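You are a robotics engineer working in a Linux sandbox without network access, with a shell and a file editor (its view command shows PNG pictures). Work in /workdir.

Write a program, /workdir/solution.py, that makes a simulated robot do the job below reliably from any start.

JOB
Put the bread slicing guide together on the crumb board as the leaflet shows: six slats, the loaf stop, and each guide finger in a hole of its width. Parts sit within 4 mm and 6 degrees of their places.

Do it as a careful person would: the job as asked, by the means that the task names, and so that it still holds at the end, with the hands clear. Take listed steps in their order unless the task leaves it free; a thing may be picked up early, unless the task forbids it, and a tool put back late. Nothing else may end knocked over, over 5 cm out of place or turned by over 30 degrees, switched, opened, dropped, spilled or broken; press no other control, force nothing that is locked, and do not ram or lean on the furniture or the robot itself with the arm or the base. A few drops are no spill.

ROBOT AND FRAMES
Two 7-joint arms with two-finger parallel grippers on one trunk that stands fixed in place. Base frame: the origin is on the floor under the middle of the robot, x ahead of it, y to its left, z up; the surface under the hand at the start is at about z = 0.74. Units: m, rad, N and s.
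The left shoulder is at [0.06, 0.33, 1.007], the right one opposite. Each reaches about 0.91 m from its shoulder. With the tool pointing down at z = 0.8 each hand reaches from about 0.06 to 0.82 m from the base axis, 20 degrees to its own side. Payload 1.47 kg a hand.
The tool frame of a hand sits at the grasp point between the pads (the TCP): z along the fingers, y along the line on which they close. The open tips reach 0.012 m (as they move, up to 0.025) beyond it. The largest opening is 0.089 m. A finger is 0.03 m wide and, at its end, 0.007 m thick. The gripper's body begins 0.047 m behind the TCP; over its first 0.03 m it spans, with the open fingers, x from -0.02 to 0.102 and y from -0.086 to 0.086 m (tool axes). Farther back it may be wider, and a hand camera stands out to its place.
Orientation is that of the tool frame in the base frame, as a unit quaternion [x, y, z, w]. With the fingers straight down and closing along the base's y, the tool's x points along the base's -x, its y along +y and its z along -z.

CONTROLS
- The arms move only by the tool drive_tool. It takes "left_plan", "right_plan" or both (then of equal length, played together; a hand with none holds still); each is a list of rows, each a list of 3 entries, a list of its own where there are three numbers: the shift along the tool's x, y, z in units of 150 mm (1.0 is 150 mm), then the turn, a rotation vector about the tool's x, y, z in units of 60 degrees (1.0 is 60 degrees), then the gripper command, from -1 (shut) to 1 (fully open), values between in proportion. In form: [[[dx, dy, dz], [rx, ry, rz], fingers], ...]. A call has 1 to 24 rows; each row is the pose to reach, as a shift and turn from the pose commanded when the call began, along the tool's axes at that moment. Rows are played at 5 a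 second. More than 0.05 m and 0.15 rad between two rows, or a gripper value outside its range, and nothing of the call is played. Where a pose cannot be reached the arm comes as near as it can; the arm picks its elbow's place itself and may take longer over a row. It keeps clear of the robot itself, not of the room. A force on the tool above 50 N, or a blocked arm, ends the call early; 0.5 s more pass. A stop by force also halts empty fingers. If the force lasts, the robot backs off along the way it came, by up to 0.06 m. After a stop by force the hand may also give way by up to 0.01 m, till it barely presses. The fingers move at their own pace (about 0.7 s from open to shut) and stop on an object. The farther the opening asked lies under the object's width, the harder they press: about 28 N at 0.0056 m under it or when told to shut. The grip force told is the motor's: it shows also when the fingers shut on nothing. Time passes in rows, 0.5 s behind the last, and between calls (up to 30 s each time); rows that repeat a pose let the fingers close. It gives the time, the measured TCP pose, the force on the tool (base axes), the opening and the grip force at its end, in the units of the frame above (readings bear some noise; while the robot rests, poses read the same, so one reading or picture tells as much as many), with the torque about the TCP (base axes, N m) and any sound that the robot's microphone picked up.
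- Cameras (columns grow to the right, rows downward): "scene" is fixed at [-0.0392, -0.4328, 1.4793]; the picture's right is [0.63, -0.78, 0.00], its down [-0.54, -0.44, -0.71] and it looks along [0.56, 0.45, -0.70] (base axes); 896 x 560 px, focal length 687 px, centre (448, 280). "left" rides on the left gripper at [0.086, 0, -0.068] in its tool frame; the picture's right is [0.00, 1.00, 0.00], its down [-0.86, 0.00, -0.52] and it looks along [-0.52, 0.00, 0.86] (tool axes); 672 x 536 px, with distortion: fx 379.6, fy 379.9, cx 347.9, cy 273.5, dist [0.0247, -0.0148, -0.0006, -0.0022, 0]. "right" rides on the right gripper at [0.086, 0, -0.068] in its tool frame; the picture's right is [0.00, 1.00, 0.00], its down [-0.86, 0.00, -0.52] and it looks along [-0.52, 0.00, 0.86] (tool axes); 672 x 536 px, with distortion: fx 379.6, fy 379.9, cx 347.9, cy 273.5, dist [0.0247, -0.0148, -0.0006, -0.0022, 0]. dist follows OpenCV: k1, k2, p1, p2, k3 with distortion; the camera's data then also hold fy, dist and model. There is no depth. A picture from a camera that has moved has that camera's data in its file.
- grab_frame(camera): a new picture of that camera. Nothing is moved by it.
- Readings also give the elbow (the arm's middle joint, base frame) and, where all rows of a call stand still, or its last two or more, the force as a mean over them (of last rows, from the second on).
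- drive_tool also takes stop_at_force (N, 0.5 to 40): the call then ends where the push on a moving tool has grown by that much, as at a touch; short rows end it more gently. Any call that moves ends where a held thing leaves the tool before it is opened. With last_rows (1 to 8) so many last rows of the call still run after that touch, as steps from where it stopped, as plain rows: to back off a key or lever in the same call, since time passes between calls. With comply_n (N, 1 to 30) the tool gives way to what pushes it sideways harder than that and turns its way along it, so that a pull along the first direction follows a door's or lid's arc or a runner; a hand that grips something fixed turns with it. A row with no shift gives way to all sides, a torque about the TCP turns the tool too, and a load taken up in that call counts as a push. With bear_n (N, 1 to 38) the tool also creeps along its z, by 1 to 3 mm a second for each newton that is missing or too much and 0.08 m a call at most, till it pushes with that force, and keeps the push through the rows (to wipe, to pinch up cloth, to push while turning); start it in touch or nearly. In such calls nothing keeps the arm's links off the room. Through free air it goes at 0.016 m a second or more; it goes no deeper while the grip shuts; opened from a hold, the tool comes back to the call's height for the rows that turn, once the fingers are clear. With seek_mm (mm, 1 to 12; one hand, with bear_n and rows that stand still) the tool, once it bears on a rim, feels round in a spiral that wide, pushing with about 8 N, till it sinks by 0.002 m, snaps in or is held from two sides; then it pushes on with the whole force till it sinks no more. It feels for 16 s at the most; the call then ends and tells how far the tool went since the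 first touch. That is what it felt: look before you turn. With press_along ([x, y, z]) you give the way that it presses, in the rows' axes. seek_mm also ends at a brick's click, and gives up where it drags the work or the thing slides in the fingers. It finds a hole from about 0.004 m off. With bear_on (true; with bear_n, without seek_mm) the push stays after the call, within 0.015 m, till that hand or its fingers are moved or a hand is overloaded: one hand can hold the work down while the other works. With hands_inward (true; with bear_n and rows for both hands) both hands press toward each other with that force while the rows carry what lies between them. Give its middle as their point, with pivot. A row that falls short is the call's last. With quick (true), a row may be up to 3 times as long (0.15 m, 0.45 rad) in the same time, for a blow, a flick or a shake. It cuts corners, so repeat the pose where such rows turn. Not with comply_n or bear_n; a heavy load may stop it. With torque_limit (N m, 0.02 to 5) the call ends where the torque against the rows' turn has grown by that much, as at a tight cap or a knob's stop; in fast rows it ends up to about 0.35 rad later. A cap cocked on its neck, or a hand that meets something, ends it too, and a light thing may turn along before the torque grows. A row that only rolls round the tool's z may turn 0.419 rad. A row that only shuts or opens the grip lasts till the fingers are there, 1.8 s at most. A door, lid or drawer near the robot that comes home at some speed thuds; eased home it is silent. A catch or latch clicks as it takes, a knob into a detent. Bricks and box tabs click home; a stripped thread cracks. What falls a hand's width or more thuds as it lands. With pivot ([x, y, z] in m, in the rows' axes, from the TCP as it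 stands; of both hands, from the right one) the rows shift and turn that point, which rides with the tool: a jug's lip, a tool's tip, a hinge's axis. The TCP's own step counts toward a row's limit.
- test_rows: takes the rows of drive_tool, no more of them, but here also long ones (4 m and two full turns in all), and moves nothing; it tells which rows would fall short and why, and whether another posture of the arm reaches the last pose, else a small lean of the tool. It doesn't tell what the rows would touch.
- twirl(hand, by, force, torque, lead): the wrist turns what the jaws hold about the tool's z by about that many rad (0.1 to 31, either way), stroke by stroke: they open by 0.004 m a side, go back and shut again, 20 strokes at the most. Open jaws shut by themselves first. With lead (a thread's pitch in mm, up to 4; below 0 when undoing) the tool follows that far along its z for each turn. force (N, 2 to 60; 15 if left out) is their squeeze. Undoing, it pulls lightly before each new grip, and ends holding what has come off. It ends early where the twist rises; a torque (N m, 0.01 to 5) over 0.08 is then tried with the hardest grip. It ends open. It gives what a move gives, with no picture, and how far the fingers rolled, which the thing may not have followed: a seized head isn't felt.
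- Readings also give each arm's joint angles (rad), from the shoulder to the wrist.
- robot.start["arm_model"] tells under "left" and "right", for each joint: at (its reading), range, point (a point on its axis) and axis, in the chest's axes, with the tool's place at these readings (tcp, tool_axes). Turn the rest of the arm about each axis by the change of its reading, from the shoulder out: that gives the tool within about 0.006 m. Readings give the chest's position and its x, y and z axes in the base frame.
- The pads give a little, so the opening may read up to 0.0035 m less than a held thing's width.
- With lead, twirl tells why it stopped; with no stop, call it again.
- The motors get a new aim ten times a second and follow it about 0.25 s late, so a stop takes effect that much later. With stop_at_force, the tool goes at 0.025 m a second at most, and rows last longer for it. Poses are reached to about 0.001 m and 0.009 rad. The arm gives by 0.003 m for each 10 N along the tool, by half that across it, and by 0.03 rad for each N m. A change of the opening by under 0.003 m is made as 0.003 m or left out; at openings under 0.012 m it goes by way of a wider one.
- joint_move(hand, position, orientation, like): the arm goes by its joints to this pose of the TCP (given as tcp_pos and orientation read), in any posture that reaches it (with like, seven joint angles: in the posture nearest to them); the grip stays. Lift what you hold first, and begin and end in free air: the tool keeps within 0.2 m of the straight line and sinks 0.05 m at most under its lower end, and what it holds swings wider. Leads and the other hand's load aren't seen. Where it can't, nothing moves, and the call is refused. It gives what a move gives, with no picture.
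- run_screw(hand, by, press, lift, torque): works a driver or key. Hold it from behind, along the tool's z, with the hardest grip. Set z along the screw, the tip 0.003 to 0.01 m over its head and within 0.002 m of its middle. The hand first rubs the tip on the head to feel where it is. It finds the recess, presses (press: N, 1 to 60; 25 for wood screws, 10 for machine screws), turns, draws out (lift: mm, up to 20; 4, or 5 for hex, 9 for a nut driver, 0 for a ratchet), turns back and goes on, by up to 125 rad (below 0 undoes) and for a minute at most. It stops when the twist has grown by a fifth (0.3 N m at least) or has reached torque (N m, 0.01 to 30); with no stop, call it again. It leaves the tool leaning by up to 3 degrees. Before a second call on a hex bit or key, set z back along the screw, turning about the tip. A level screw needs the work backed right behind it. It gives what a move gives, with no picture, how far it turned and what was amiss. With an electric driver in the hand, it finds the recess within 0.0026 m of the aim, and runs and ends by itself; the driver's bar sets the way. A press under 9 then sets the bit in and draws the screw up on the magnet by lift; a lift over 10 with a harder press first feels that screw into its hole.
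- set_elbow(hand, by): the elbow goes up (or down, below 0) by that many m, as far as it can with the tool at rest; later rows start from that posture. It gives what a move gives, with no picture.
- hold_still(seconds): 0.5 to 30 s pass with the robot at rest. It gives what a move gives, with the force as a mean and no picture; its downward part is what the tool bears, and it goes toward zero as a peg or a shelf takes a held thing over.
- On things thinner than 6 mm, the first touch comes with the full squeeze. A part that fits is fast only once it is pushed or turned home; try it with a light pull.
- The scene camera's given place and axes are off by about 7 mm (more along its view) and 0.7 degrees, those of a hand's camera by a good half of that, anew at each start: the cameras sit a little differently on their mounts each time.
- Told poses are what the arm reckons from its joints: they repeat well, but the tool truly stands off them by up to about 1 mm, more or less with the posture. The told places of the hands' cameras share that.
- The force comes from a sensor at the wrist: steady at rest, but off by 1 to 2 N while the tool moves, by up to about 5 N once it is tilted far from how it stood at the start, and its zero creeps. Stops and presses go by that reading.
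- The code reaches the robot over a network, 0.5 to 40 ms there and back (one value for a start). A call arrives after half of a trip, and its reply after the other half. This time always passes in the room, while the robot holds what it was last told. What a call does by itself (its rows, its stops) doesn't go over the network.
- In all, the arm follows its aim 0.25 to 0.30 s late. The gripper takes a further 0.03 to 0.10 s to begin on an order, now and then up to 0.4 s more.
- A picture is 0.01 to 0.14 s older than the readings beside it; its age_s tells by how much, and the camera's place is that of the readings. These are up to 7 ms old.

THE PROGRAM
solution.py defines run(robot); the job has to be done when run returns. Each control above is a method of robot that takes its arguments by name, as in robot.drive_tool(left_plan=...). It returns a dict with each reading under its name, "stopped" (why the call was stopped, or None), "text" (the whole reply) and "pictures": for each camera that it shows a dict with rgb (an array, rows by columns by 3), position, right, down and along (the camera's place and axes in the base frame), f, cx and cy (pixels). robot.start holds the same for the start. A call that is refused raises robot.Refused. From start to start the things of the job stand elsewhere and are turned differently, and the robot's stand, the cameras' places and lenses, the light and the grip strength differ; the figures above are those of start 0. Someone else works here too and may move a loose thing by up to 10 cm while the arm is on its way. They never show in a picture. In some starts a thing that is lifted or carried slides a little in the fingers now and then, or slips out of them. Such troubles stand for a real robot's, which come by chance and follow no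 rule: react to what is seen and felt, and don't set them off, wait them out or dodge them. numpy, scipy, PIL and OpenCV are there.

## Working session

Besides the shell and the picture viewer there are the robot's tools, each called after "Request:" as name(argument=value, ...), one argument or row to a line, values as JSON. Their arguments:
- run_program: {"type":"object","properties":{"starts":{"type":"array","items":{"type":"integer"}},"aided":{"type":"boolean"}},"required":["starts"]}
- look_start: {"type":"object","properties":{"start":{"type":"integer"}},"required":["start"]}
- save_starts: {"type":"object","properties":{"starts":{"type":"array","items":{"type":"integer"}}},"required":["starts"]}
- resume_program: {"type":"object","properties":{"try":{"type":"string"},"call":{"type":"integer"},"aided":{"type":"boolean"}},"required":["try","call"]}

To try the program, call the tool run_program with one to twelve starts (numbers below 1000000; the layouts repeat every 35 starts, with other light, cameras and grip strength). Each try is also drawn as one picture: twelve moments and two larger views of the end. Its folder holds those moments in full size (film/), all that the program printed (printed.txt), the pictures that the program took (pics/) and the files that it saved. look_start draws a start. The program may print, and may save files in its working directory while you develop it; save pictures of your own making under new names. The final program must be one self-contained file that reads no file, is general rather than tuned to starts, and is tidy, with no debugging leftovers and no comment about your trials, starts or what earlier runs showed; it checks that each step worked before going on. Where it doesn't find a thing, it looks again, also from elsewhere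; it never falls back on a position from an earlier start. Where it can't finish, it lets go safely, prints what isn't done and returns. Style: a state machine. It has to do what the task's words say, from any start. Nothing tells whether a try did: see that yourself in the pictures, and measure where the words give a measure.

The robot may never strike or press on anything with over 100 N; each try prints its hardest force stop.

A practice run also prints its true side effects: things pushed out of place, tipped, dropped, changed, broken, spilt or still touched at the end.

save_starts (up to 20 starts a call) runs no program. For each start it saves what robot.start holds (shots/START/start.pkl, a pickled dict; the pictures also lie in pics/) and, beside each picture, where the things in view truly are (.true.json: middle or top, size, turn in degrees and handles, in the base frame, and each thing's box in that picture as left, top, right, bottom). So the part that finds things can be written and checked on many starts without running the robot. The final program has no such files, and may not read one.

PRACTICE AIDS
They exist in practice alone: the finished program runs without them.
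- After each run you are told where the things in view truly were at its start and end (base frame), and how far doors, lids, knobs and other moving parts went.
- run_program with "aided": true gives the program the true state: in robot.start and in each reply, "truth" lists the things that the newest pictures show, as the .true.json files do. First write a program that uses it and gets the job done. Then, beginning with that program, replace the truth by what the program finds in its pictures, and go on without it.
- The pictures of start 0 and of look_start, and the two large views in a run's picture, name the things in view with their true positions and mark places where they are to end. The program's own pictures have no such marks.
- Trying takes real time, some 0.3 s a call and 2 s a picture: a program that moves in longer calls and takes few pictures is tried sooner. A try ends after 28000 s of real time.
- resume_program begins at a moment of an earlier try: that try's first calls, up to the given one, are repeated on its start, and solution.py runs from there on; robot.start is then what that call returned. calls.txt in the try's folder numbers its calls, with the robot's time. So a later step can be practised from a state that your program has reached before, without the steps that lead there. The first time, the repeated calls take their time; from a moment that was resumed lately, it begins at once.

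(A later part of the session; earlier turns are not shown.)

```bash
cd /workdir && ls -la . src && cat build.sh && wc -l src/* && cat src/p1*.py src/p2*.py
```

```text
.:
total 1416
drwxr-xr-x  8 agent agent    4096 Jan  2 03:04 .
drwxr-xr-x 22 root  root     4096 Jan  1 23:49 ..
-rw-r--r--  1 agent agent    4732 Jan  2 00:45 ba.py
drwxr-xr-x  4 agent agent    4096 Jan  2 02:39 bak
-rwxr-xr-x  1 agent agent     258 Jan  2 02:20 build.sh
-rw-r--r--  1 agent agent     625 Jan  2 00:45 cal0.pkl
-rw-r--r--  1 agent agent    6118 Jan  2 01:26 cals.pkl
-rw-r--r--  1 agent agent    1466 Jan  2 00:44 col.py
-rw-r--r--  1 agent agent 1197296 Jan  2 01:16 cols.npy
-rw-r--r--  1 agent agent    1796 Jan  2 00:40 explib.py
-rw-r--r--  1 agent agent    1046 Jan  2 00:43 g.py
-rw-r--r--  1 agent agent     673 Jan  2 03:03 jams.py
-rw-r--r--  1 agent agent    2066 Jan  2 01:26 leaflets.pkl
-rw-r--r--  1 agent agent    1362 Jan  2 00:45 lf.py
-rw-r--r--  1 agent agent     568 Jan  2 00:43 mont.py
-rw-r--r--  1 agent agent     513 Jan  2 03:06 o0.txt
-rw-r--r--  1 agent agent     513 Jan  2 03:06 o1.txt
-rw-r--r--  1 agent agent    6932 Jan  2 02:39 off.py
drwxr-xr-x  2 agent agent    4096 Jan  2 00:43 pics
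drwxr-xr-x 31 agent agent    4096 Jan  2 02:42 runs
drwxr-xr-x 37 agent agent    4096 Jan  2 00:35 shots
-rw-r--r--  1 agent agent     721 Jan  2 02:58 slides.py
-rw-r--r--  1 agent agent   77961 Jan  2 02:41 solution.py
drwxr-xr-x  2 agent agent    4096 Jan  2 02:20 src
drwxr-xr-x  3 agent agent    4096 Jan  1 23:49 start0
-rw-r--r--  1 agent agent    1787 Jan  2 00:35 survey.py
-rw-r--r--  1 agent agent    1454 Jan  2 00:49 t1.py
-rw-r--r--  1 agent agent     887 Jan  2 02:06 t10.py
-rw-r--r--  1 agent agent     706 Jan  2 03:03 t11.py
-rw-r--r--  1 agent agent     746 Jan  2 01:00 t2.py
-rw-r--r--  1 agent agent    1241 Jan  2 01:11 t3.py
-rw-r--r--  1 agent agent    1536 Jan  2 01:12 t4.py
-rw-r--r--  1 agent agent     876 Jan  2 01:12 t5.py
-rw-r--r--  1 agent agent    1053 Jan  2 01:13 t6.py
-rw-r--r--  1 agent agent     810 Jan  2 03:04 t7.py
-rw-r--r--  1 agent agent    2574 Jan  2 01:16 t8.py
-rw-r--r--  1 agent agent     747 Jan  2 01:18 t9.py
-rw-r--r--  1 agent agent    2000 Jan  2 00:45 tri.py
-rw-r--r--  1 agent agent     747 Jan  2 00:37 vis0.py

src:
total 112
drwxr-xr-x 2 agent agent  4096 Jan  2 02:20 .
drwxr-xr-x 8 agent agent  4096 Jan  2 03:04 ..
-rw-r--r-- 1 agent agent  4995 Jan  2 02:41 dev.py
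-rw-r--r-- 1 agent agent  1707 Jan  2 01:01 exp_survey.py
-rw-r--r-- 1 agent agent  5784 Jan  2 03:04 p1_geom.py
-rw-r--r-- 1 agent agent 11829 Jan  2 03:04 p2_models.py
-rw-r--r-- 1 agent agent 18154 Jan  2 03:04 p3_vision.py
-rw-r--r-- 1 agent agent  9191 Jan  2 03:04 p4_scene.py
-rw-r--r-- 1 agent agent 16988 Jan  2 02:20 p5_plan.py
-rw-r--r-- 1 agent agent  6533 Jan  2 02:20 p6_hand.py
-rw-r--r-- 1 agent agent 10985 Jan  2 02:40 p7_job.py
#!/bin/bash
# build.sh [final | extra dev file]
cd /workdir
if [ "$1" = final ]; then cat src/p[0-9]*.py > solution.py; else cat src/p[0-9]*.py src/dev.py $1 > solution.py; fi
python -c "import ast;ast.parse(open('solution.py').read())" && wc -l solution.py
   80 src/dev.py
   35 src/exp_survey.py
  151 src/p1_geom.py
  239 src/p2_models.py
  342 src/p3_vision.py
  183 src/p4_scene.py
  308 src/p5_plan.py
  129 src/p6_hand.py
  255 src/p7_job.py
 1722 total
"""Puts the bread slicing guide together: slats, loaf stop, then the two rows of guide fingers.

The hand cameras find the things and are calibrated on the board. A planner chooses hand and grasp
for each part, and a state machine (class Job) fetches, seats and checks one part after the other.
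Lengths are in m, angles in rad, and poses are 4 x 4 matrices in the base frame unless named otherwise.
"""
import functools
import itertools
from collections import namedtuple

import cv2
import numpy as np
from scipy.optimize import linear_sum_assignment
from scipy.spatial.transform import Rotation


# ---------------------------------------------------------------- geometry

UP = np.array([0.0, 0.0, 1.0])
SIGNS = np.array(list(itertools.product((-1, 1), repeat=3)))


def pose(shift=(0, 0, 0), turn=(0, 0, 0)):
    """Pose, or stack of poses, from a shift and a rotation vector."""
    shift, turn = np.broadcast_arrays(np.asarray(shift, float), np.asarray(turn, float))
    result = np.zeros(shift.shape[:-1] + (4, 4))
    rotations = Rotation.from_rotvec(turn.reshape(-1, 3).copy()).as_matrix()
    result[..., :3, :3] = rotations.reshape(shift.shape + (3,))
    result[..., :3, 3] = shift
    result[..., 3, 3] = 1
    return result


def frame(x_axis, y_axis, z_axis, origin):
    columns = np.stack(np.broadcast_arrays(x_axis, y_axis, z_axis, origin), -1)
    result = np.zeros(columns.shape[:-2] + (4, 4))
    result[..., :3, :] = columns
    result[..., 3, 3] = 1
    return result


def invert(poses):
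    result = np.zeros_like(poses)
    result[..., :3, :3] = np.swapaxes(poses[..., :3, :3], -1, -2)
    result[..., :3, 3:] = -result[..., :3, :3] @ poses[..., :3, 3:]
    result[..., 3, 3] = 1
    return result


def carry(place, points):
    return points @ place[:3, :3].T + place[:3, 3]


def shifted(poses, shift):
    result = poses.copy()
    result[..., :3, 3] += shift
    return result


def turn_of(poses):
    return Rotation.from_matrix(poses[..., :3, :3]).as_rotvec()


def difference(first, second):
    """Distance and angle between two poses."""
    step = invert(first) @ second
    return length(step[..., :3, 3]), length(turn_of(step))


def length(vectors):
    return np.linalg.norm(vectors, axis=-1)


def unit(vectors):
    return vectors / np.maximum(length(vectors)[..., None], 1e-12)


def dot(first, second):
    return (first * second).sum(-1)


def wrap(angle):
    return (angle + np.pi) % (2 * np.pi) - np.pi


class Boxes(namedtuple("Boxes", "poses halves colours")):
    """A set of boxes: their poses, half sizes and colour classes."""

    @staticmethod
    def join(sets):
        return Boxes(*(np.concatenate(field) for field in zip(*sets)))

    @staticmethod
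    def spanning(spans, colour):
        """Boxes along the axes, each given as (x0, x1, y0, y1, z0, z1)."""
        spans = np.reshape(spans, (-1, 3, 2))
        return Boxes(pose(spans.mean(2)), np.ptp(spans, axis=2) / 2, np.full(len(spans), colour))

    def at(self, place):
        return self._replace(poses=place @ self.poses)

    def grown(self, margin):
        return self._replace(halves=self.halves + margin)

    def entries(self, origin, targets):
        """Where the rays to the targets enter each box: 1 is at the target, infinity is a miss."""
        inverse = invert(self.poses)
        start = (inverse[:, :3, :3] @ origin + inverse[:, :3, 3])[:, None]
        way = (targets - origin) @ self.poses[:, :3, :3]
        way[np.abs(way) < 1e-9] = 1e-9
        middle, half = -start / way, self.halves[:, None] / np.abs(way)
        enter, leave = (middle - half).max(2), (middle + half).min(2)
        return np.where((enter < leave) & (leave > 0), enter, np.inf).T

    def gaps(self, poses, halves, enough=0.03):
        """Least gap from these boxes to others, whose poses may be stacked in any shape."""
        shape = poses.shape[:-2]
        halves = np.broadcast_to(halves, shape + (3,)).reshape(-1, 3)
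        poses = poses.reshape(-1, 4, 4)
        least = np.full(len(poses), enough)
        radii = length(halves)
        for inverse, own in zip(invert(self.poses), self.halves):
            centres = carry(inverse, poses[:, :3, 3])
            near = np.flatnonzero(length(np.maximum(np.abs(centres) - own, 0)) - radii < least)
            if len(near):
                gap = separation(own, centres[near], inverse[:3, :3] @ poses[near, :3, :3], halves[near])
                least[near] = np.minimum(least[near], gap)
        return least.reshape(shape)

    def clearance(self, body, places):
        """Least gap from these boxes to a body of boxes, for each of its places."""
        return self.gaps(places[..., None, :, :] @ body.poses, body.halves).min(-1)

    def lowest(self, places):
        """Height of the lowest corner, for each of the places."""
        poses = places[..., None, :, :] @ self.poses
        return (poses[..., 2, 3] - dot(np.abs(poses[..., 2, :3]), self.halves)).min(-1)


def separation(own, centres, rotations, halves):
    """Widest gap along the separating axes between a box at the origin and each of some others."""
    sizes = np.abs(rotations)
    first = np.abs(centres) - own - (sizes @ halves[..., None])[..., 0]
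    second = np.abs((centres[:, None] @ rotations)[:, 0]) - own @ sizes - halves
    a, b = [1, 2, 0], [2, 0, 1]
    apart = np.abs(centres[:, b, None] * rotations[:, a] - centres[:, a, None] * rotations[:, b])
    taken = (own[a, None] * sizes[:, b] + own[b, None] * sizes[:, a]
             + halves[:, None, a] * sizes[:, :, b] + halves[:, None, b] * sizes[:, :, a])
    sine = np.sqrt(np.maximum(1 - rotations ** 2, 0))
    crossed = np.where(sine > 0.05, (apart - taken) / np.maximum(sine, 0.05), -1)
    return np.maximum(np.maximum(first, second).max(1), crossed.max((1, 2)))


# ---------------------------------------------------------------- the things

TABLE_Z = 0.74
UNSEEN, BLUE, BROWN, WOOD, PALE, BLACK, MOTLEY = range(7)


class Kind:
    """Shape and colour of a sort of thing, in a frame at its middle.

    Its outline is a box, with the edges of its two z faces chamfered and the others slightly so.
    """

    def __init__(self, name, size, colour, chamfer=0.0, spans=None):
        self.name, self.colour = name, colour
        self.half = np.array(size) / 2
        self.long_axis = self.half.argmax()
        cuts = chamfer * np.array([(1, 1, 0), (0.3, 0, 1), (0, 0.3, 1)])
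        self.corners = np.vstack([SIGNS * (self.half - cut) for cut in cuts])
        self.core = np.array(list(itertools.product(*(
            np.linspace(0.0035 - half, half - 0.0035, min(int(half / 0.0059) + 1, 12)) for half in self.half))))
        self.boxes = Boxes.spanning(spans or np.stack([-self.half, self.half], 1), colour)
        turns = pose(turn=np.pi * np.vstack([np.zeros(3), np.eye(3)]))
        square = size[0] == size[1]
        self.symmetries = np.vstack([turns, turns @ pose(turn=UP * np.pi / 2)]) if square else turns

    def resting(self, axis=2):
        """Its pose over a spot of the table when that one of its axes is upright, and its half sizes then."""
        rotation = np.roll(np.eye(3), 2 - axis, 0)
        half = rotation @ self.half
        return frame(*rotation.T, UP * half[2]), half

    def levelled(self, place):
        """The pose at which it rests on the table, if this one is close to it; else the pose as it is."""
        axis = np.abs(place[2, :3]).argmax()
        tilt = np.cross(place[:3, axis] * np.sign(place[2, axis]), UP)
        level = frame(*(pose(turn=tilt) @ place)[:3, :3].T, [*place[:2, 3], TABLE_Z + self.half[axis]])
        return level if length(carry(level, self.corners) - carry(place, self.corners)).max() < 0.004 else place

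    def on_table(self, place):
        """Whether it rests on the table with a whole face."""
        return np.sort(carry(place, SIGNS * self.half)[:, 2])[3] < TABLE_Z + 0.003

    def rolled(self, place):
        """The poses, turned about its long axis, at which one of its other axes lies level."""
        along = place[:3, self.long_axis]
        others = np.delete(place[:3, :3], self.long_axis, 1).T
        angles = np.arctan2(-others[:, 2], np.cross(along, others)[:, 2])
        return place @ pose(turn=np.outer(angles, np.eye(3)[self.long_axis]))


SLAT = Kind("slat", (0.024, 0.135, 0.012), BROWN, 0.002)
STOP = Kind("loaf stop", (0.012, 0.135, 0.080), BROWN, 0.002)
NARROW = Kind("narrow guide finger", (0.012, 0.012, 0.105), WOOD, 0.0015)
MEDIUM = Kind("medium guide finger", (0.018, 0.012, 0.105), WOOD, 0.0015)
WIDE = Kind("wide guide finger", (0.026, 0.012, 0.105), WOOD, 0.0015)
FINGERS = (NARROW, MEDIUM, WIDE)
RACK = Kind("rack", (0.176, 0.092, 0.028), PALE)
BOARD = Kind("crumb board", (0.280, 0.184, 0.032), WOOD, spans=[
    (-0.14, 0.14, 0.060, 0.092, -0.016, 0.016), (-0.14, 0.14, -0.092, -0.060, -0.016, 0.016),
    (-0.14, -0.13, -0.06, 0.06, -0.016, 0.004), (0.13, 0.14, -0.06, 0.06, -0.016, 0.004),
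    (-0.13, 0.13, -0.06, 0.06, -0.016, -0.008)])
LEAFLET = Kind("leaflet", (0.020, 0.420, 0.300), MOTLEY)
LEAFLET_FOOT = Kind("leaflet's foot", (0.200, 0.420, 0.006), PALE)
LEAFLET_ON_FOOT = pose((-0.1, 0, 0), (0, np.radians(28), 0)) @ pose((0.01, 0, 0.15))
PARTS = {STOP: 1, SLAT: 6, WIDE: 4, MEDIUM: 4, NARROW: 4}

# The board's seats, in its own frame; the loaf stop is at its -x end.
PLAY = 0.0004
STOP_X, STOP_FLOOR = -0.119, -0.006
NOTCH_XS, NOTCH_FLOOR, RAIL_Y = (-0.088, -0.049, -0.010, 0.029, 0.068, 0.107), 0.004, 0.060
HOLES = ((-0.101, NARROW), (-0.085, NARROW), (-0.066, MEDIUM), (-0.044, MEDIUM), (-0.018, WIDE), (0.012, WIDE))
HOLE_Y, HOLE_FLOOR = 0.080, -0.006
RACK_HOLES, RACK_FLOOR = list(itertools.product((-0.06, 0.0, 0.06), (-0.028, 0.028))), -0.008


class Thing:
    """Something on the table. A part also knows the seat that it sits in, if any."""

    def __init__(self, kind, place, seat=None):
        self.kind, self.pose, self.seat = kind, place, seat

    @property
    def boxes(self):
        return self.kind.boxes.at(self.pose)

    @property
    def position(self):
        return self.pose[:3, 3]


class Seat:
    """A place for a part: in the board (with its step of the leaflet), in a rack or on the table.

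    The part stands there with the given axis upright, on a floor that lies some depth under the holder's top.
    """

    def __init__(self, holder, kind, floor, step=None, axis=2):
        self.holder, self.kind, self.floor, self.step, self.axis = holder, kind, floor, step, axis
        self.local = floor @ kind.resting(axis)[0]
        self.depth = holder.kind.half[2] - floor[2, 3]

    @property
    def pose(self):
        return self.holder.pose @ self.local

    def holds(self, part):
        """Whether a part's pose is that of this seat, well within what the job allows."""
        distances, angles = difference(self.pose, part.pose @ part.kind.symmetries)
        return part.kind is self.kind and distances[0] < 0.003 and angles.min() < np.radians(5)


def board_seats(board):
    seats = [Seat(board, SLAT, pose((x, 0, NOTCH_FLOOR)), step=2) for x in NOTCH_XS]
    seats.append(Seat(board, STOP, pose((STOP_X, 0, STOP_FLOOR)), step=3))
    for step, side in ((4, 1), (5, -1)):
        seats += [Seat(board, kind, pose((x, side * HOLE_Y, HOLE_FLOOR)), step) for x, kind in HOLES]
    return seats


def board_edges():
    """The edges of the rails' top faces."""
    end, side = BOARD.half[:2]
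    lines = [((-end, side), (end, side)), ((end, side), (end, RAIL_Y)), ((-end, RAIL_Y), (-end, side))]
    for x, kind in HOLES:
        dx, dy = kind.half[:2] + PLAY
        ring = [(x - dx, HOLE_Y - dy), (x + dx, HOLE_Y - dy), (x + dx, HOLE_Y + dy), (x - dx, HOLE_Y + dy)]
        lines += zip(ring, ring[1:] + ring[:1])
    for x, kind in [(STOP_X, STOP)] + [(x, SLAT) for x in NOTCH_XS]:
        dx, dy = kind.half[:2] + PLAY
        notch = [(x + dx, RAIL_Y), (x + dx, dy), (x - dx, dy), (x - dx, RAIL_Y)]
        lines += zip(notch, notch[1:])
    lines = np.concatenate([np.array(lines), np.full((len(lines), 2, 1), BOARD.half[2])], 2)
    lines = np.concatenate([lines, lines[:, ::-1] * [1, -1, 1]])
    return along_lines(lines[:, 0], lines[:, 1], 0.004)


def along_lines(starts, ends, spacing):
    """Evenly spread points inside some line segments, with the direction and the number of the line at each."""
    counts = np.maximum((length(ends - starts) / spacing).astype(int), 1)
    line = np.repeat(np.arange(len(counts)), counts)
    share = np.concatenate([np.arange(1, count + 1) / (count + 1) for count in counts])
    return starts[line] + share[:, None] * (ends - starts)[line], unit(ends - starts)[line], line


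BOARD_EDGES = board_edges()
TABLE = Thing(Kind("table", (3.0, 3.0, 0.1), BLUE), pose(UP * (TABLE_Z - 0.05)))
NO_BOXES = Boxes(np.zeros((0, 4, 4)), np.zeros((0, 3)), np.zeros(0, int))


# ---------------------------------------------------------------- the robot's body

MAX_OPENING = 0.089
PAD_HALF_WIDTH, PAD_LENGTH = 0.015, 0.039
CAMERA_PITCH = np.radians(31.12)
UPPER_ARM, FOREARM = np.hypot(0.293, 0.0525), np.hypot(0.3425, 0.0775)
UPPER_ARM_BEND, FOREARM_BEND = np.arctan2(0.0525, 0.293), np.arctan2(0.0775, 0.3425)
WRIST_OFFSET, WRIST_TO_TCP = 0.076, 0.247
MAX_STRETCH, MAX_ROLL = 0.645, 2.95
FOREARM_HALF = np.array([0.05, 0.08, 0.11])
FINGERS_DOWN = pose(turn=(0, np.pi, 0))
PALM = Boxes.spanning([(-0.022, 0.031, -0.051, 0.051, -0.075, -0.047),
                       (-0.034, 0.037, -0.051, 0.051, -0.150, -0.075),
                       (-0.056, -0.030, -0.022, 0.022, -0.119, -0.077),
                       (0.037, 0.085, -0.006, 0.006, -0.122, -0.083),
                       (-0.043, 0.043, -0.043, 0.043, -0.290, -0.150)], BLACK)
CAMERA_HOUSING = Boxes(pose([(0.093, 0, -0.080)], (0, -CAMERA_PITCH, 0)), np.full((1, 3), 0.0135), np.array([BLACK]))


def tip_of(opening):
    """How far the fingertips stand out beyond the TCP; they swing on links."""
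    return np.sqrt(0.055 ** 2 - (opening / 2 - 0.009) ** 2) - 0.030


def jaw_boxes(opening):
    """Pads (the first two boxes), finger backs and links, in the tool frame."""
    inner, tip = opening / 2, tip_of(opening)
    swing = np.arcsin((inner - 0.009) / 0.055)
    pivot, joint = np.array([0, 0.035, -0.091]), np.array([0, inner + 0.009, tip - 0.046])
    knee = pivot + 0.051 * np.array([0, np.sin(swing + 0.40), np.cos(swing + 0.40)])
    sets = [Boxes.spanning([(-0.0155, 0.0155, inner, inner + 0.007, tip - PAD_LENGTH, tip)], BLACK),
            Boxes.spanning([(-0.008, 0.008, inner, inner + 0.013, tip - 0.045, tip - 0.009)], BLACK)]
    for start, end, half_width in ((joint, np.array([0, 0.02, -0.076]), 0.014), (joint, knee, 0.012), (knee, pivot, 0.007)):
        way = unit(end - start)
        place = frame([1, 0, 0], np.cross(way, [1, 0, 0]), way, (start + end) / 2)
        half = np.array([[half_width, 0.007, length(end - start) / 2 + 0.005]])
        sets.append(Boxes(place[None], half, np.array([BLACK])))
    return Boxes.join([boxes.at(side) for boxes in sets for side in (np.eye(4), pose(turn=UP * np.pi))])


def hand_boxes(opening):
    """The whole hand, in the tool frame, with some room round all that lies behind the fingers."""
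    jaws = jaw_boxes(opening)
    return Boxes.join([jaws.grown(np.repeat([0, 0.001], [4, 6])[:, None]), PALM.grown(0.003), CAMERA_HOUSING.grown(0.003)])


def tool_pose(position, heading, lean=0.0):
    """Tool pose with the camera toward the heading, and the fingers leaning that way from straight down."""
    return pose(position, UP * (heading + np.pi)) @ FINGERS_DOWN @ pose(turn=np.multiply.outer(lean, (0, 1, 0)))


class Posture:
    """The arm with its elbow up, at a stack of tool poses."""

    def __init__(self, shoulder, tools):
        axis = tools[..., :3, 2]
        flange = tools[..., :3, 3] - WRIST_TO_TCP * axis
        forearm = unit(flange - shoulder)
        for _ in range(6):
            offset = unit(forearm - dot(forearm, axis)[..., None] * axis)
            self.wrist = flange - WRIST_OFFSET * offset
            span = self.wrist - shoulder
            self.stretch = length(span)
            ahead = unit(span * [1, 1, 0])
            rise = np.arcsin(span[..., 2] / self.stretch)
            upper = rise + corner_angle(UPPER_ARM, self.stretch, FOREARM)
            lower = rise - corner_angle(FOREARM, self.stretch, UPPER_ARM) - FOREARM_BEND
            forearm = np.cos(lower)[..., None] * ahead + np.sin(lower)[..., None] * UP
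        hinge = unit(np.cross(forearm, axis))
        self.forearm = frame(np.cross(hinge, forearm), hinge, forearm, self.wrist - 0.06 * forearm)
        self.heading = np.arctan2(ahead[..., 1], ahead[..., 0])
        self.lean = np.pi / 2 - upper - UPPER_ARM_BEND
        self.fold = upper + UPPER_ARM_BEND - lower
        self.bend = np.arccos(np.clip(dot(forearm, axis), -1, 1))
        self.roll = np.arctan2(dot(offset, tools[..., :3, 1]), dot(offset, tools[..., :3, 0]))

    def reachable(self, slack=0.0):
        """Whether the arm gets there, with a slack from 0 to 1 left to the limits of its joints."""
        return ((self.stretch < MAX_STRETCH - 0.004 * slack) & (self.stretch > 0.2)
                & (np.abs(self.roll) < MAX_ROLL - 0.15 * slack) & (self.bend > 0.2 + 0.1 * slack) & (self.bend < 2.2))

    def joints(self, side):
        """Joint angles of the left (side 1) or right (side -1) arm."""
        return [float(angle) for angle in (-side * self.heading, self.lean, 0, self.fold, 0, self.bend, side * self.roll)]


def corner_angle(first, second, opposite):
    return np.arccos(np.clip((first ** 2 + second ** 2 - opposite ** 2) / (2 * first * second), -1, 1))
```

```bash
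cd /workdir && cat src/p3*.py
```

```text
# ---------------------------------------------------------------- pictures

TABLE_TINT = np.array([-0.20, 0.17])
Edges = namedtuple("Edges", "points pixels normals weights sought")
Fit = namedtuple("Fit", "pose support count")
FLAT = np.array([0.01, 0.01, 0.0004, 0.002, 0.002, 0.1])
FREE = np.array([0.01, 0.01, 0.01, 0.1, 0.1, 0.1])


def told_camera(picture):
    place = frame(picture["right"], picture["down"], picture["along"], picture["position"])
    return pose(place[:3, 3], turn_of(place))


def sample(image, pixels, interpolation=cv2.INTER_LINEAR):
    pixels = pixels.astype(np.float32)
    return cv2.remap(image, pixels[..., 0], pixels[..., 1], interpolation)


class Shot:
    """A picture of a hand camera, with a colour class for each pixel. Boxes on the tool hide a part of it."""

    def __init__(self, hand, picture, hidden):
        self.hand, self.hidden = hand, hidden
        self.told = told_camera(picture)
        self.tool = self.told @ invert(hand.told_mount)
        self.focal = np.array([picture["f"], picture.get("fy", picture["f"])])
        self.centre = np.array([picture["cx"], picture["cy"]]) - 0.5
        self.distortion = picture.get("dist", np.zeros(5))
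        self.image = np.asarray(picture["rgb"], np.float32)
        self.classify()

    @property
    def camera(self):
        return self.told @ self.hand.mount_error

    def pixels(self, points):
        """Pixels of points given in the camera's frame."""
        flat = points[..., :2] / np.maximum(points[..., 2:], 1e-3)
        x, y = np.moveaxis(np.clip(flat, -3, 3), -1, 0)
        k1, k2, p1, p2, k3 = self.distortion
        square = np.minimum(x * x + y * y, 1.6)
        radial = 1 + square * (k1 + square * (k2 + square * k3))
        bent = np.stack([x * radial + 2 * p1 * x * y + p2 * (square + 2 * x * x),
                         y * radial + 2 * p2 * x * y + p1 * (square + 2 * y * y)], -1)
        return bent * self.focal + self.centre

    def project(self, points):
        return self.pixels(carry(invert(self.camera), points))

    def classes_at(self, points):
        framed = np.pad(self.classes, 1)
        pixels = np.clip(self.project(points) + 1.5, 0, np.array(framed.shape[::-1]) - 1).astype(int)
        return framed[pixels[..., 1], pixels[..., 0]]

    def outline_mask(self, boxes):
        mask = np.zeros(self.image.shape[:2], np.uint8)
        for place, half in zip(boxes.poses, boxes.halves):
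            corners = np.round(self.project(carry(place, SIGNS * half))).astype(np.int32)
            cv2.fillConvexPoly(mask, cv2.convexHull(corners), 1)
        return mask

    def classify(self):
        """Colour classes, judged against the table's blue so that the camera's cast drops out."""
        self.mask = self.outline_mask(self.hidden.at(self.tool))
        smooth = cv2.GaussianBlur(self.image, (0, 0), 1.0) + 4
        tint = np.log(smooth[..., ::2] / smooth[..., 1:2])
        light = smooth[..., 1]
        usable = ((self.mask == 0) & (light > 50))[::4, ::4]
        tints, lights = tint[::4, ::4][usable], light[::4, ::4][usable]
        if self.hand.table_tint is None:
            self.hand.table_tint = tints[np.argsort(tints[:, 1] - tints[:, 0])[int(0.9 * len(tints))]]
        table = length(tints - self.hand.table_tint) < 0.08
        if table.mean() > 0.1:
            self.hand.table_tint, self.hand.table_light = np.median(tints[table], 0), np.median(lights[table])
        red, blue = np.moveaxis(tint - self.hand.table_tint + TABLE_TINT, -1, 0)
        light = light / self.hand.table_light
        classes = np.where(light > 0.6, PALE, BLACK).astype(np.uint8)
        classes[blue < -0.15] = WOOD
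        classes[(red > 0.025) & (red + 0.75 * blue > -0.005) & (light < 1.35)] = BROWN
        clipped = cv2.dilate((smooth.max(2) > 250).astype(np.uint8), np.ones((7, 7), np.uint8))
        classes[(blue - red > 0.2) & (light < 2) & (clipped == 0)] = BLUE
        classes[self.mask > 0] = UNSEEN
        self.classes = classes

    def agreement(self, kind, place, blockers):
        """Share of the points in a thing that show its colour, of those in plain view; 1 if too few are."""
        points = carry(place, kind.core)
        classes = self.classes_at(points)
        clear = ~np.isin(classes, (UNSEEN, BLACK)) & (blockers.grown(0.002).entries(self.camera[:3, 3], points) > 1).all(1)
        return np.mean(classes[clear] == kind.colour) if clear.mean() > 0.25 else 1.0

    def votes(self, points, colour, known):
        """For each point, how much this picture speaks for an unknown thing of that colour there; 0 if it is hidden."""
        classes = self.classes_at(points)
        entries = known.grown(np.where(known.colours == colour, 0.0015, -0.001)[:, None]).entries(self.camera[:3, 3], points)
        explained = np.isin(known.colours[entries.argmin(1)], (colour, MOTLEY)) & np.isfinite(entries.min(1))
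        votes = np.where(classes == colour, np.where(explained, 0.1, 1), -1.5)
        return votes * (entries.min(1) > 1) * ~np.isin(classes, (UNSEEN, BLACK))

    def find_edges(self, kind, place, blockers, reach):
        """Looks for a thing's edges within reach (pixels) of where its pose puts them.

        Each edge in view has about the same weight, however many points it has.
        """
        eye = self.camera[:3, 3]
        points, ways, lines, outward = edge_points(kind, carry(invert(place), eye))
        pixels = self.project(carry(place, points))
        tangents = unit(self.project(carry(place, points + 0.001 * ways)) - pixels)
        normals = tangents[:, ::-1] * [-1, 1]
        normals *= np.sign(dot(self.project(carry(place, points + 0.001 * outward)) - pixels, normals))[:, None]
        border = reach + 4
        clear = ((pixels > border) & (pixels < np.array(self.image.shape[1::-1]) - border)).all(1)
        for step in (-3, 0, 3):
            clear &= sample(self.mask, (pixels + step * normals)[None], cv2.INTER_NEAREST)[0] == 0
        if len(blockers.poses):
            entries = blockers.grown(0.0005).entries(eye, carry(place, points + 0.001 * outward))
            clear &= entries.min(1) > 0.995
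            if kind not in (BOARD, RACK):
                behind = entries.argmin(1)
                clear &= np.isinf(entries.min(1)) | (blockers.colours[behind] != kind.colour)
        points, lines, pixels, normals, tangents = (field[clear] for field in (points, lines, pixels, normals, tangents))
        if not len(points):
            return Edges(points, pixels, normals, np.zeros(0), 0)
        offsets, found = self.strongest_steps(kind, pixels, normals, tangents, reach)
        weights = np.minimum(8 / np.bincount(lines)[lines], 1)
        pixels = pixels + offsets[:, None] * normals
        return Edges(points[found], pixels[found], normals[found], weights[found], weights.sum())

    def strongest_steps(self, kind, pixels, normals, tangents, reach):
        """Along each normal, the offset of the best step out of the thing's colour."""
        steps = np.arange(-reach - 2.5, reach + 2.6, 0.5)
        line = pixels[:, None] + steps[:, None] * normals[:, None]
        profile = sum(sample(self.image, line + side * tangents[:, None]) for side in (-1, 0, 1)) / 3
        own = sample(self.classes, line, cv2.INTER_NEAREST) == kind.colour
        change = profile[:, 5:-3] - profile[:, 3:-5]
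        inside, outside = own[:, :-8], own[:, 8:]
        if kind in (BOARD, RACK):
            slope, belief = -change[..., :2].mean(2), 0.3 + 0.7 * inside
        else:
            slope, belief = length(change), (0.3 + 0.7 * inside) * (1 - 0.9 * outside)
        strength = slope / np.sqrt(profile[:, 4:-4].mean(2) + 10) * belief
        peaks = (slope[:, 1:-1] >= slope[:, 2:]) & (slope[:, 1:-1] > slope[:, :-2])
        scores = np.minimum(strength[:, 1:-1], 2.5) * peaks * np.exp(-0.5 * (steps[5:-5] / reach) ** 2)
        rows, best = np.arange(len(pixels)), scores.argmax(1)
        before, peak, after = (slope[rows, best + step] for step in range(3))
        fraction = 0.25 * (before - after) / np.minimum(before - 2 * peak + after, -1e-6)
        return steps[5:-5][best] + fraction, scores.max(1) > 0.35


def edge_points(kind, eye):
    """Points on the edges by which a thing is measured from this eye, as along_lines gives them, and the ways out."""
    if kind in (BOARD, RACK):
        ring = np.array([(1, 1, 1), (1, -1, 1), (-1, -1, 1), (-1, 1, 1)]) * kind.half
        points, ways, lines = BOARD_EDGES if kind is BOARD else along_lines(ring, np.roll(ring, -1, 0), 0.005)
        return points, ways, lines, np.cross(UP, ways)
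    ahead = unit(-eye)
    across = unit(np.cross(ahead, np.eye(3)[np.abs(ahead).argmin()]))
    rays = (kind.corners - eye) @ np.stack([across, np.cross(ahead, across), ahead], 1)
    flat = (rays[:, :2] / np.maximum(rays[:, 2:], 1e-3)).astype(np.float32)
    ring = kind.corners[cv2.convexHull(flat, returnPoints=False)[:, 0]]
    spans = np.roll(ring, -1, 0) - ring
    long = length(spans) > 0.005
    spacing = np.clip(length(spans[long]) / 12, 0.0015, 0.025 * max(length(eye), 0.08))
    points, ways, lines = along_lines(ring[long], (ring + spans)[long], spacing)
    outward = unit(np.cross(ways, points - eye))
    return points, ways, lines, outward * np.sign(dot(outward, points))[:, None]


def adjust(kind, shots, blockers, place_of, camera_of, spread, reaches):
    """Finds the unknowns that lay a thing's edges on those of the pictures.

    place_of(x) and camera_of(x, shot) give the poses for the unknowns x, which are expected within their
    spread of zero. Gives x, the share of the edges in view that agree, and their weight.
    """
    x = np.zeros(len(spread))
    nudges = np.diag(spread * 1e-3)
    for reach in reaches:
        edges = [shot.find_edges(kind, shot.camera @ invert(camera_of(x, shot)) @ place_of(x),
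                                 blockers, reach) for shot in shots]

        def misses(x):
            place = place_of(x)
            return np.concatenate([
                dot(shot.pixels(carry(invert(camera_of(x, shot)) @ place, points)) - pixels, normals)
                for shot, (points, pixels, normals, *_) in zip(shots, edges)])

        miss = misses(x)
        slopes = np.stack([misses(x + nudge) - miss for nudge in nudges], 1) * 1e3
        step = np.zeros(len(x))
        for scale in np.maximum(reach * np.array([1, 0.5, 0.3, 0.2, 0.2]), 0.4):
            weights = 0.15 / (scale ** 2 + (miss + slopes @ step) ** 2)
            step = -np.linalg.solve(slopes.T @ (slopes * weights[:, None]) + np.eye(len(x)),
                                    slopes.T @ (weights * miss) + x / spread)
        x = x + step * spread
    agreeing = np.concatenate([edge.weights for edge in edges]) @ (np.abs(misses(x)) < 1.2)
    return x, agreeing / max(sum(edge.sought for edge in edges), 21), agreeing


def measure(kind, guess, shots, blockers, spread=FLAT, reaches=(8, 5, 3, 2), pivot=None):
    """A thing's pose near a guess. The spread is along the pivot's axes, or else the base axes at its middle."""
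    pivot = pose(guess[:3, 3]) if pivot is None else pivot
    relative = invert(pivot) @ guess

    def place_of(x):
        return pivot @ pose(x[:3], x[3:]) @ relative

    x, support, count = adjust(kind, shots, blockers, place_of, lambda x, shot: shot.camera, spread, reaches)
    return Fit(place_of(x), support, count)


def calibration(hands, guess, shots):
    """Fits the board's pose and the mounts of the hand cameras to pictures of the board from all round.

    Gives the board's fit and the error of each mount.
    """
    spread = np.concatenate([FLAT] + [[0.004] * 3 + [0.012] * 3] * len(hands)
                            + [[0.0004] * 3 + [0.0008] * 3] * len(shots))

    def part(x, index):
        return pose(x[6 * index:6 * index + 3], x[6 * index + 3:6 * index + 6])

    def camera_of(x, shot):
        return shot.told @ part(x, 1 + len(hands) + shots.index(shot)) @ part(x, 1 + hands.index(shot.hand))

    x, support, count = adjust(BOARD, shots, NO_BOXES, lambda x: guess @ part(x, 0), camera_of,
                               spread, (14, 10, 6, 4, 2, 2))
    return Fit(guess @ part(x, 0), support, count), [part(x, 1 + index) for index in range(len(hands))]


class Chart:
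    """What some pictures show at each cell of a grid over the table."""

    CELL = 0.004
    XS, YS = np.arange(0.16, 1.16, CELL), np.arange(-0.84, 0.84, CELL)

    def __init__(self, shots):
        self.shots = shots
        self.grid = np.stack(np.meshgrid(self.XS, self.YS, TABLE_Z, indexing="ij"), -1)[:, :, 0]
        self.layers = {}
        blue = cv2.morphologyEx(self.bare(0).astype(np.uint8), cv2.MORPH_OPEN, np.ones((12, 12), np.uint8))
        self.table = np.zeros(blue.shape, np.float32)
        if blue.any():
            cv2.fillConvexPoly(self.table, cv2.convexHull(cv2.findNonZero(blue)), 1)
        self.near_table = cv2.dilate(self.table, np.ones((11, 11), np.uint8))

    def count(self, height, *colours):
        """In how many pictures each cell, at this height over the table, shows one of the colours."""
        if height not in self.layers:
            self.layers[height] = np.array([shot.classes_at(self.grid + UP * height) for shot in self.shots])
        return np.isin(self.layers[height], colours).sum(0).astype(np.float32)

    def share(self, height, colours, others):
        own = self.count(height, *colours)
        return self.near_table * own / (own + self.count(height, *others) + 0.2)

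    def bare(self, height):
        """Cells through which some picture sees the table."""
        return np.minimum(self.count(height, BLUE), 1)

    def empty(self, height):
        """Cells that are bare or lie beyond the table's edges."""
        return np.maximum(self.bare(height), 0.8 * (1 - self.table))

    def outside(self, place, half):
        """Cells that a rectangle leaves free."""
        return (np.abs(carry(invert(place), self.grid)[..., :2]) > half[:2]).any(-1)

    def roomy_spots(self, radius):
        """Evenly spread points of the table that lie at least that far from its edges."""
        inner = cv2.distanceTransform(np.pad(self.table, 1).astype(np.uint8), cv2.DIST_L2, 3)[1:-1, 1:-1]
        return self.grid[::10, ::10][inner[::10, ::10] * self.CELL > radius]

    def scan(self, half, inside, around, yaws, band=0.012, strictness=1):
        """Yields the poses of rectangles on the table, by how well they fit the maps for inside and rim."""
        size = int((length(half[:2]) + 2 * band) / self.CELL) + 1
        dx, dy = np.mgrid[-size:size + 1, -size:size + 1] * self.CELL
        best, best_yaw = np.zeros(inside.shape, np.float32), np.zeros(inside.shape)
        for yaw in yaws:
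            out = np.maximum(np.abs(dx * np.cos(yaw) + dy * np.sin(yaw)) - half[0],
                             np.abs(dy * np.cos(yaw) - dx * np.sin(yaw)) - half[1])
            filled, rimmed = (
                cv2.filter2D(image, -1, (kernel / kernel.sum()).astype(np.float32), borderType=cv2.BORDER_CONSTANT)
                for image, kernel in ((inside, out < 0), (around, (out > 0.002) & (out < 0.002 + band))))
            score = filled ** strictness * rimmed
            best_yaw[score > best] = yaw
            best = np.maximum(best, score)
        while best.max() > 0.3:
            cell = np.unravel_index(best.argmax(), best.shape)
            place = pose(self.grid[cell], UP * best_yaw[cell])
            yield place
            best *= self.outside(place, half + 0.012)


class Space:
    """The space over the table, in cells, without those through which some picture sees the table."""

    HEIGHTS = np.arange(0.002, 0.15, Chart.CELL)

    def __init__(self, chart):
        self.shots, self.random = chart.shots, np.random.default_rng(0)
        self.corner = chart.grid[0, 0] + UP * self.HEIGHTS[0]
        self.scores = np.zeros(chart.table.shape + self.HEIGHTS.shape, np.float32)
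        self.points = (chart.grid[chart.near_table > 0][:, None] + self.HEIGHTS[:, None] * UP).reshape(-1, 3)
        for shot in self.shots:
            self.points = self.points[shot.classes_at(self.points) != BLUE]
        self.classes = np.array([shot.classes_at(self.points) for shot in self.shots])
        self.traces = self.points[:0]

    def cells(self, points):
        indices = np.clip((points - self.corner) / Chart.CELL + 0.5, 0, np.array(self.scores.shape) - 1).astype(int)
        return tuple(np.moveaxis(indices, -1, 0))

    def trace(self, colour, known):
        """Scores the cells by what speaks for a thing of that colour besides the known ones."""
        points = self.points[(self.classes == colour).sum(0) >= 2]
        points = points[known.gaps(pose(points), np.zeros(3), enough=0.001) > 0]
        votes = np.array([shot.votes(points, colour, known) for shot in self.shots])
        scores = votes.sum(0) / ((votes != 0).sum(0) + 1)
        self.scores[:] = -0.5
        self.scores[self.cells(points)] = scores
        self.traces = points[scores > 0.35]

    def rule_out(self, kind, place):
        """Keeps later searches from starting at this pose again."""
        self.traces = self.traces[(np.abs(carry(invert(place), self.traces)) > kind.half + 0.008).any(1)]

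    def search(self, kind):
        """The pose at which a thing best fills the traced cells, by ever finer random steps; None if it fills too few."""
        if len(self.traces) < 12:
            return None
        poses = pose(self.random.choice(self.traces, 12000), Rotation.random(12000, self.random).as_rotvec())
        for spread in np.geomspace(1, 0.1, 9):
            points = kind.core @ np.swapaxes(poses[:, :3, :3], 1, 2) + poses[:, None, :3, 3]
            scores = self.scores[self.cells(points)].mean(1) - 10 * np.maximum(TABLE_Z - points[..., 2].min(1), 0)
            best = poses[np.argsort(-scores)[:60]]
            noise = spread * self.random.normal(size=(2, 20, len(best), 3))
            steps = pose(noise[0] * (0.003 + 0.2 * kind.half), noise[1] * (0.06 + 3 * kind.half))
            poses = np.concatenate([best, (best @ steps).reshape(-1, 4, 4)])
        return best[0] if scores.max() > 0.1 else None
```

```bash
cd /workdir && cat src/p4*.py
```

```text
# ---------------------------------------------------------------- what stands where

class Setback(Exception):
    """A step did not go as planned."""


ALL_YAWS = np.radians(np.arange(0, 180, 4))
IN_SEAT = np.array([0.0005, 0.0005, 0.0003, 0.003, 0.003, 0.01])
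NEAR_SEAT = np.array([0.001, 0.001, 0.003, 0.01, 0.01, 0.02])


class Scene:
    """All that is known of the things on the table."""

    def __init__(self):
        self.board = Thing(BOARD, np.eye(4))
        self.seats = board_seats(self.board)
        self.fixtures, self.racks, self.holes, self.parts = [], [], [], []
        self.chart, self.suspects = None, []

    def boxes(self, *left_out):
        things = [self.board] + self.fixtures + self.racks + self.parts
        return Boxes.join([NO_BOXES] + [thing.boxes for thing in things if thing not in left_out])

    def is_empty(self, seat):
        return all(part.seat is None or length(part.seat.pose[:2, 3] - seat.pose[:2, 3]) > 0.005 for part in self.parts)

    def open_seats(self):
        return list(filter(self.is_empty, self.seats))

    def spare_parts(self):
        return [part for part in self.parts if part.seat not in self.seats]

    def strays(self):
        """Loose parts that do not rest squarely on the table."""
        return [part for part in self.parts if part.seat is None and not part.kind.on_table(part.pose)]

    def missing(self):
        return [kind for kind, count in PARTS.items() if sum(part.kind is kind for part in self.parts) < count]

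    def move(self, thing, place):
        """Takes note of a thing's pose; what sits in it goes along."""
        for part in self.parts:
            if part.seat and part.seat.holder is thing:
                part.pose = place @ invert(thing.pose) @ part.pose
        thing.pose = place

    def update(self, thing, shots, spread=FLAT, extra=NO_BOXES):
        """Measures a thing again near where it was, and tells whether it is there."""
        guess = thing.kind.levelled(thing.pose)
        fit = measure(thing.kind, guess, shots, Boxes.join([self.boxes(thing), extra]), spread)
        if fit.support > 0.66:
            self.move(thing, fit.pose)
        return fit.support > 0.66

    def shows(self, part, shots):
        """Whether the pictures show a part's colour where it should be."""
        blockers = self.boxes(part)
        return min(shot.agreement(part.kind, part.pose, blockers) for shot in shots) > 0.6

    def review(self, shots):
        """Checks all that is known against new pictures, forgets what is not there, and looks for what is missing."""
        self.chart, self.suspects = Chart(shots), []
        self.find_board(shots)
        self.parts = [part for part in self.parts if part.seat]
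        free = self.chart.outside(self.board.pose, BOARD.half)
        free &= self.find_leaflet(free)
        self.find_racks(shots, free)
        self.parts = [part for part in self.parts if part.seat.holder in [self.board] + self.racks]
        self.parts = [part for part in self.parts if self.shows(part, shots) and self.still_seated(part, shots)]
        self.find_in_racks(shots)
        if self.missing():
            space = Space(self.chart)
            for colour in (BROWN, WOOD):
                self.find_loose(colour, space, shots)

    # ---- board, leaflet and racks

    @staticmethod
    def board_guesses(chart):
        """Rough poses of the board, with either end ahead."""
        stance, half = BOARD.resting()
        top = 2 * half[2]
        for spot in chart.scan(half, chart.share(top, (WOOD, BROWN), (BLUE,)), chart.empty(top), ALL_YAWS):
            return [spot @ stance @ pose(turn=UP * yaw) for yaw in (0, np.pi)]
        raise Setback("the crumb board is not to be seen")

    def find_board(self, shots):
        seated = Boxes.join([NO_BOXES] + [part.kind.boxes.at(part.seat.local) for part in self.parts if part.seat in self.seats])
        fits = []
        for guess in [self.board.pose] + self.board_guesses(self.chart):
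            for reaches in ((12, 8, 5), (5, 3, 2)):
                fit = measure(BOARD, BOARD.levelled(guess), shots, seated.at(guess), reaches=reaches)
                guess = fit.pose
            fits.append(fit)
            if fit.support > 0.85:
                break
        best = max(fits, key=lambda fit: fit.support)
        if best.support < 0.7:
            raise Setback("the crumb board cannot be made out")
        self.move(self.board, best.pose)

    def find_leaflet(self, free):
        """Finds the leaflet by the front of its foot; gives the cells that it leaves free."""
        chart, half = self.chart, LEAFLET_FOOT.half
        front = half * [0.5, 1, 1]
        solid = chart.near_table * free * (1 - chart.bare(0)) * np.minimum(chart.count(0, PALE, WOOD, BROWN) + 0.9, 1)
        for spot in itertools.islice(chart.scan(front, solid, chart.bare(0), np.radians(np.arange(-30, 31, 2)), 0.02, 4), 1):
            foot = spot @ pose(half - front)
            self.fixtures = [Thing(LEAFLET_FOOT, foot), Thing(LEAFLET, foot @ LEAFLET_ON_FOOT)]
        if not self.fixtures:
            raise Setback("the leaflet is not to be seen")
        return chart.outside(self.fixtures[0].pose @ pose((half[0], 0, 0)), half * [2, 1, 1])

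    def find_racks(self, shots, free):
        chart, (stance, half) = self.chart, RACK.resting()
        self.racks = [rack for rack in self.racks if self.update(rack, shots)]
        self.holes = [hole for hole in self.holes if hole.holder in self.racks]
        for rack in self.racks:
            free = free & chart.outside(rack.pose, half + 0.01)
        inside = free * chart.share(2 * half[2], (PALE,), (BLUE,))
        for spot in itertools.islice(chart.scan(half, inside, chart.empty(2 * half[2]), ALL_YAWS), 4):
            fit = measure(RACK, spot @ stance, shots, self.boxes())
            if fit.support > 0.6:
                self.racks.append(Thing(RACK, fit.pose))
                self.holes += [Seat(self.racks[-1], NARROW, pose((x, y, RACK_FLOOR))) for x, y in RACK_HOLES]

    # ---- parts

    def still_seated(self, part, shots):
        """Measures a part in its seat. Where too few of its edges stand out for that, it is taken to be there."""
        fit = measure(part.kind, part.seat.pose, shots, self.boxes(part), NEAR_SEAT, (6, 4, 2))
        if fit.support > 0.6:
            part.pose = fit.pose
            return part.seat.holds(part)
        return fit.count < 20 * fit.support + 1

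    def find_in_racks(self, shots):
        """Looks for fingers that stand in the racks. A hole is known to take what has been seen in it."""
        blockers = self.boxes()
        holes = [hole for hole in filter(self.is_empty, self.holes)
                 if min(shot.agreement(NARROW, hole.pose, blockers) for shot in shots) > 0.6]
        for hole in holes:
            others = Boxes.join([blockers] + [NARROW.boxes.at(other.pose) for other in holes if other is not hole])
            fits = {kind: measure(kind, hole.pose, shots, others, IN_SEAT, (3, 2)) for kind in FINGERS}
            kind = max(FINGERS, key=lambda kind: fits[kind].support)
            if fits[kind].support > 0.6 and kind in self.missing():
                hole.kind = max(hole.kind, kind, key=FINGERS.index)
                self.parts.append(Thing(kind, fits[kind].pose, Seat(hole.holder, kind, hole.floor)))

    def find_loose(self, colour, space, shots):
        """Looks for the missing parts of one colour, however they lie. Notes spots that need a closer look."""
        changed, doubts = True, 0
        while doubts < 3 and any(kind.colour == colour for kind in self.missing()):
            if changed:
                space.trace(colour, self.boxes())
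            guesses = [(kind, space.search(kind)) for kind in self.missing() if kind.colour == colour]
            guesses = [(kind, guess) for kind, guess in guesses if guess is not None]
            if not guesses:
                return
            support, part = max((self.try_part(kind, guess, shots) for kind, guess in guesses), key=lambda result: result[0])
            changed = support > 0.6
            if changed:
                part.seat = next((seat for seat in self.open_seats() if seat.holds(part)), None)
                self.parts.append(part)
            else:
                self.suspects.append(part.position)
                space.rule_out(part.kind, part.pose)
                doubts += 1

    def try_part(self, kind, guess, shots):
        """The part that fits the pictures best near a guess, with its support; none if it would float or not show."""
        blockers, results = self.boxes(), [(0.0, Thing(kind, guess))]
        for start in [guess, *kind.rolled(guess)]:
            fit = measure(kind, start, shots, blockers, FREE, (10, 6, 4, 3, 2))
            if kind.on_table(kind.levelled(fit.pose)):
                fit = measure(kind, kind.levelled(fit.pose), shots, blockers, FLAT, (4, 2))
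            part = Thing(kind, fit.pose)
            if Boxes.join([blockers, TABLE.boxes]).gaps(fit.pose, kind.half) < 0.004 and self.shows(part, shots):
                results.append((fit.support, part))
        return max(results, key=lambda result: result[0])
```

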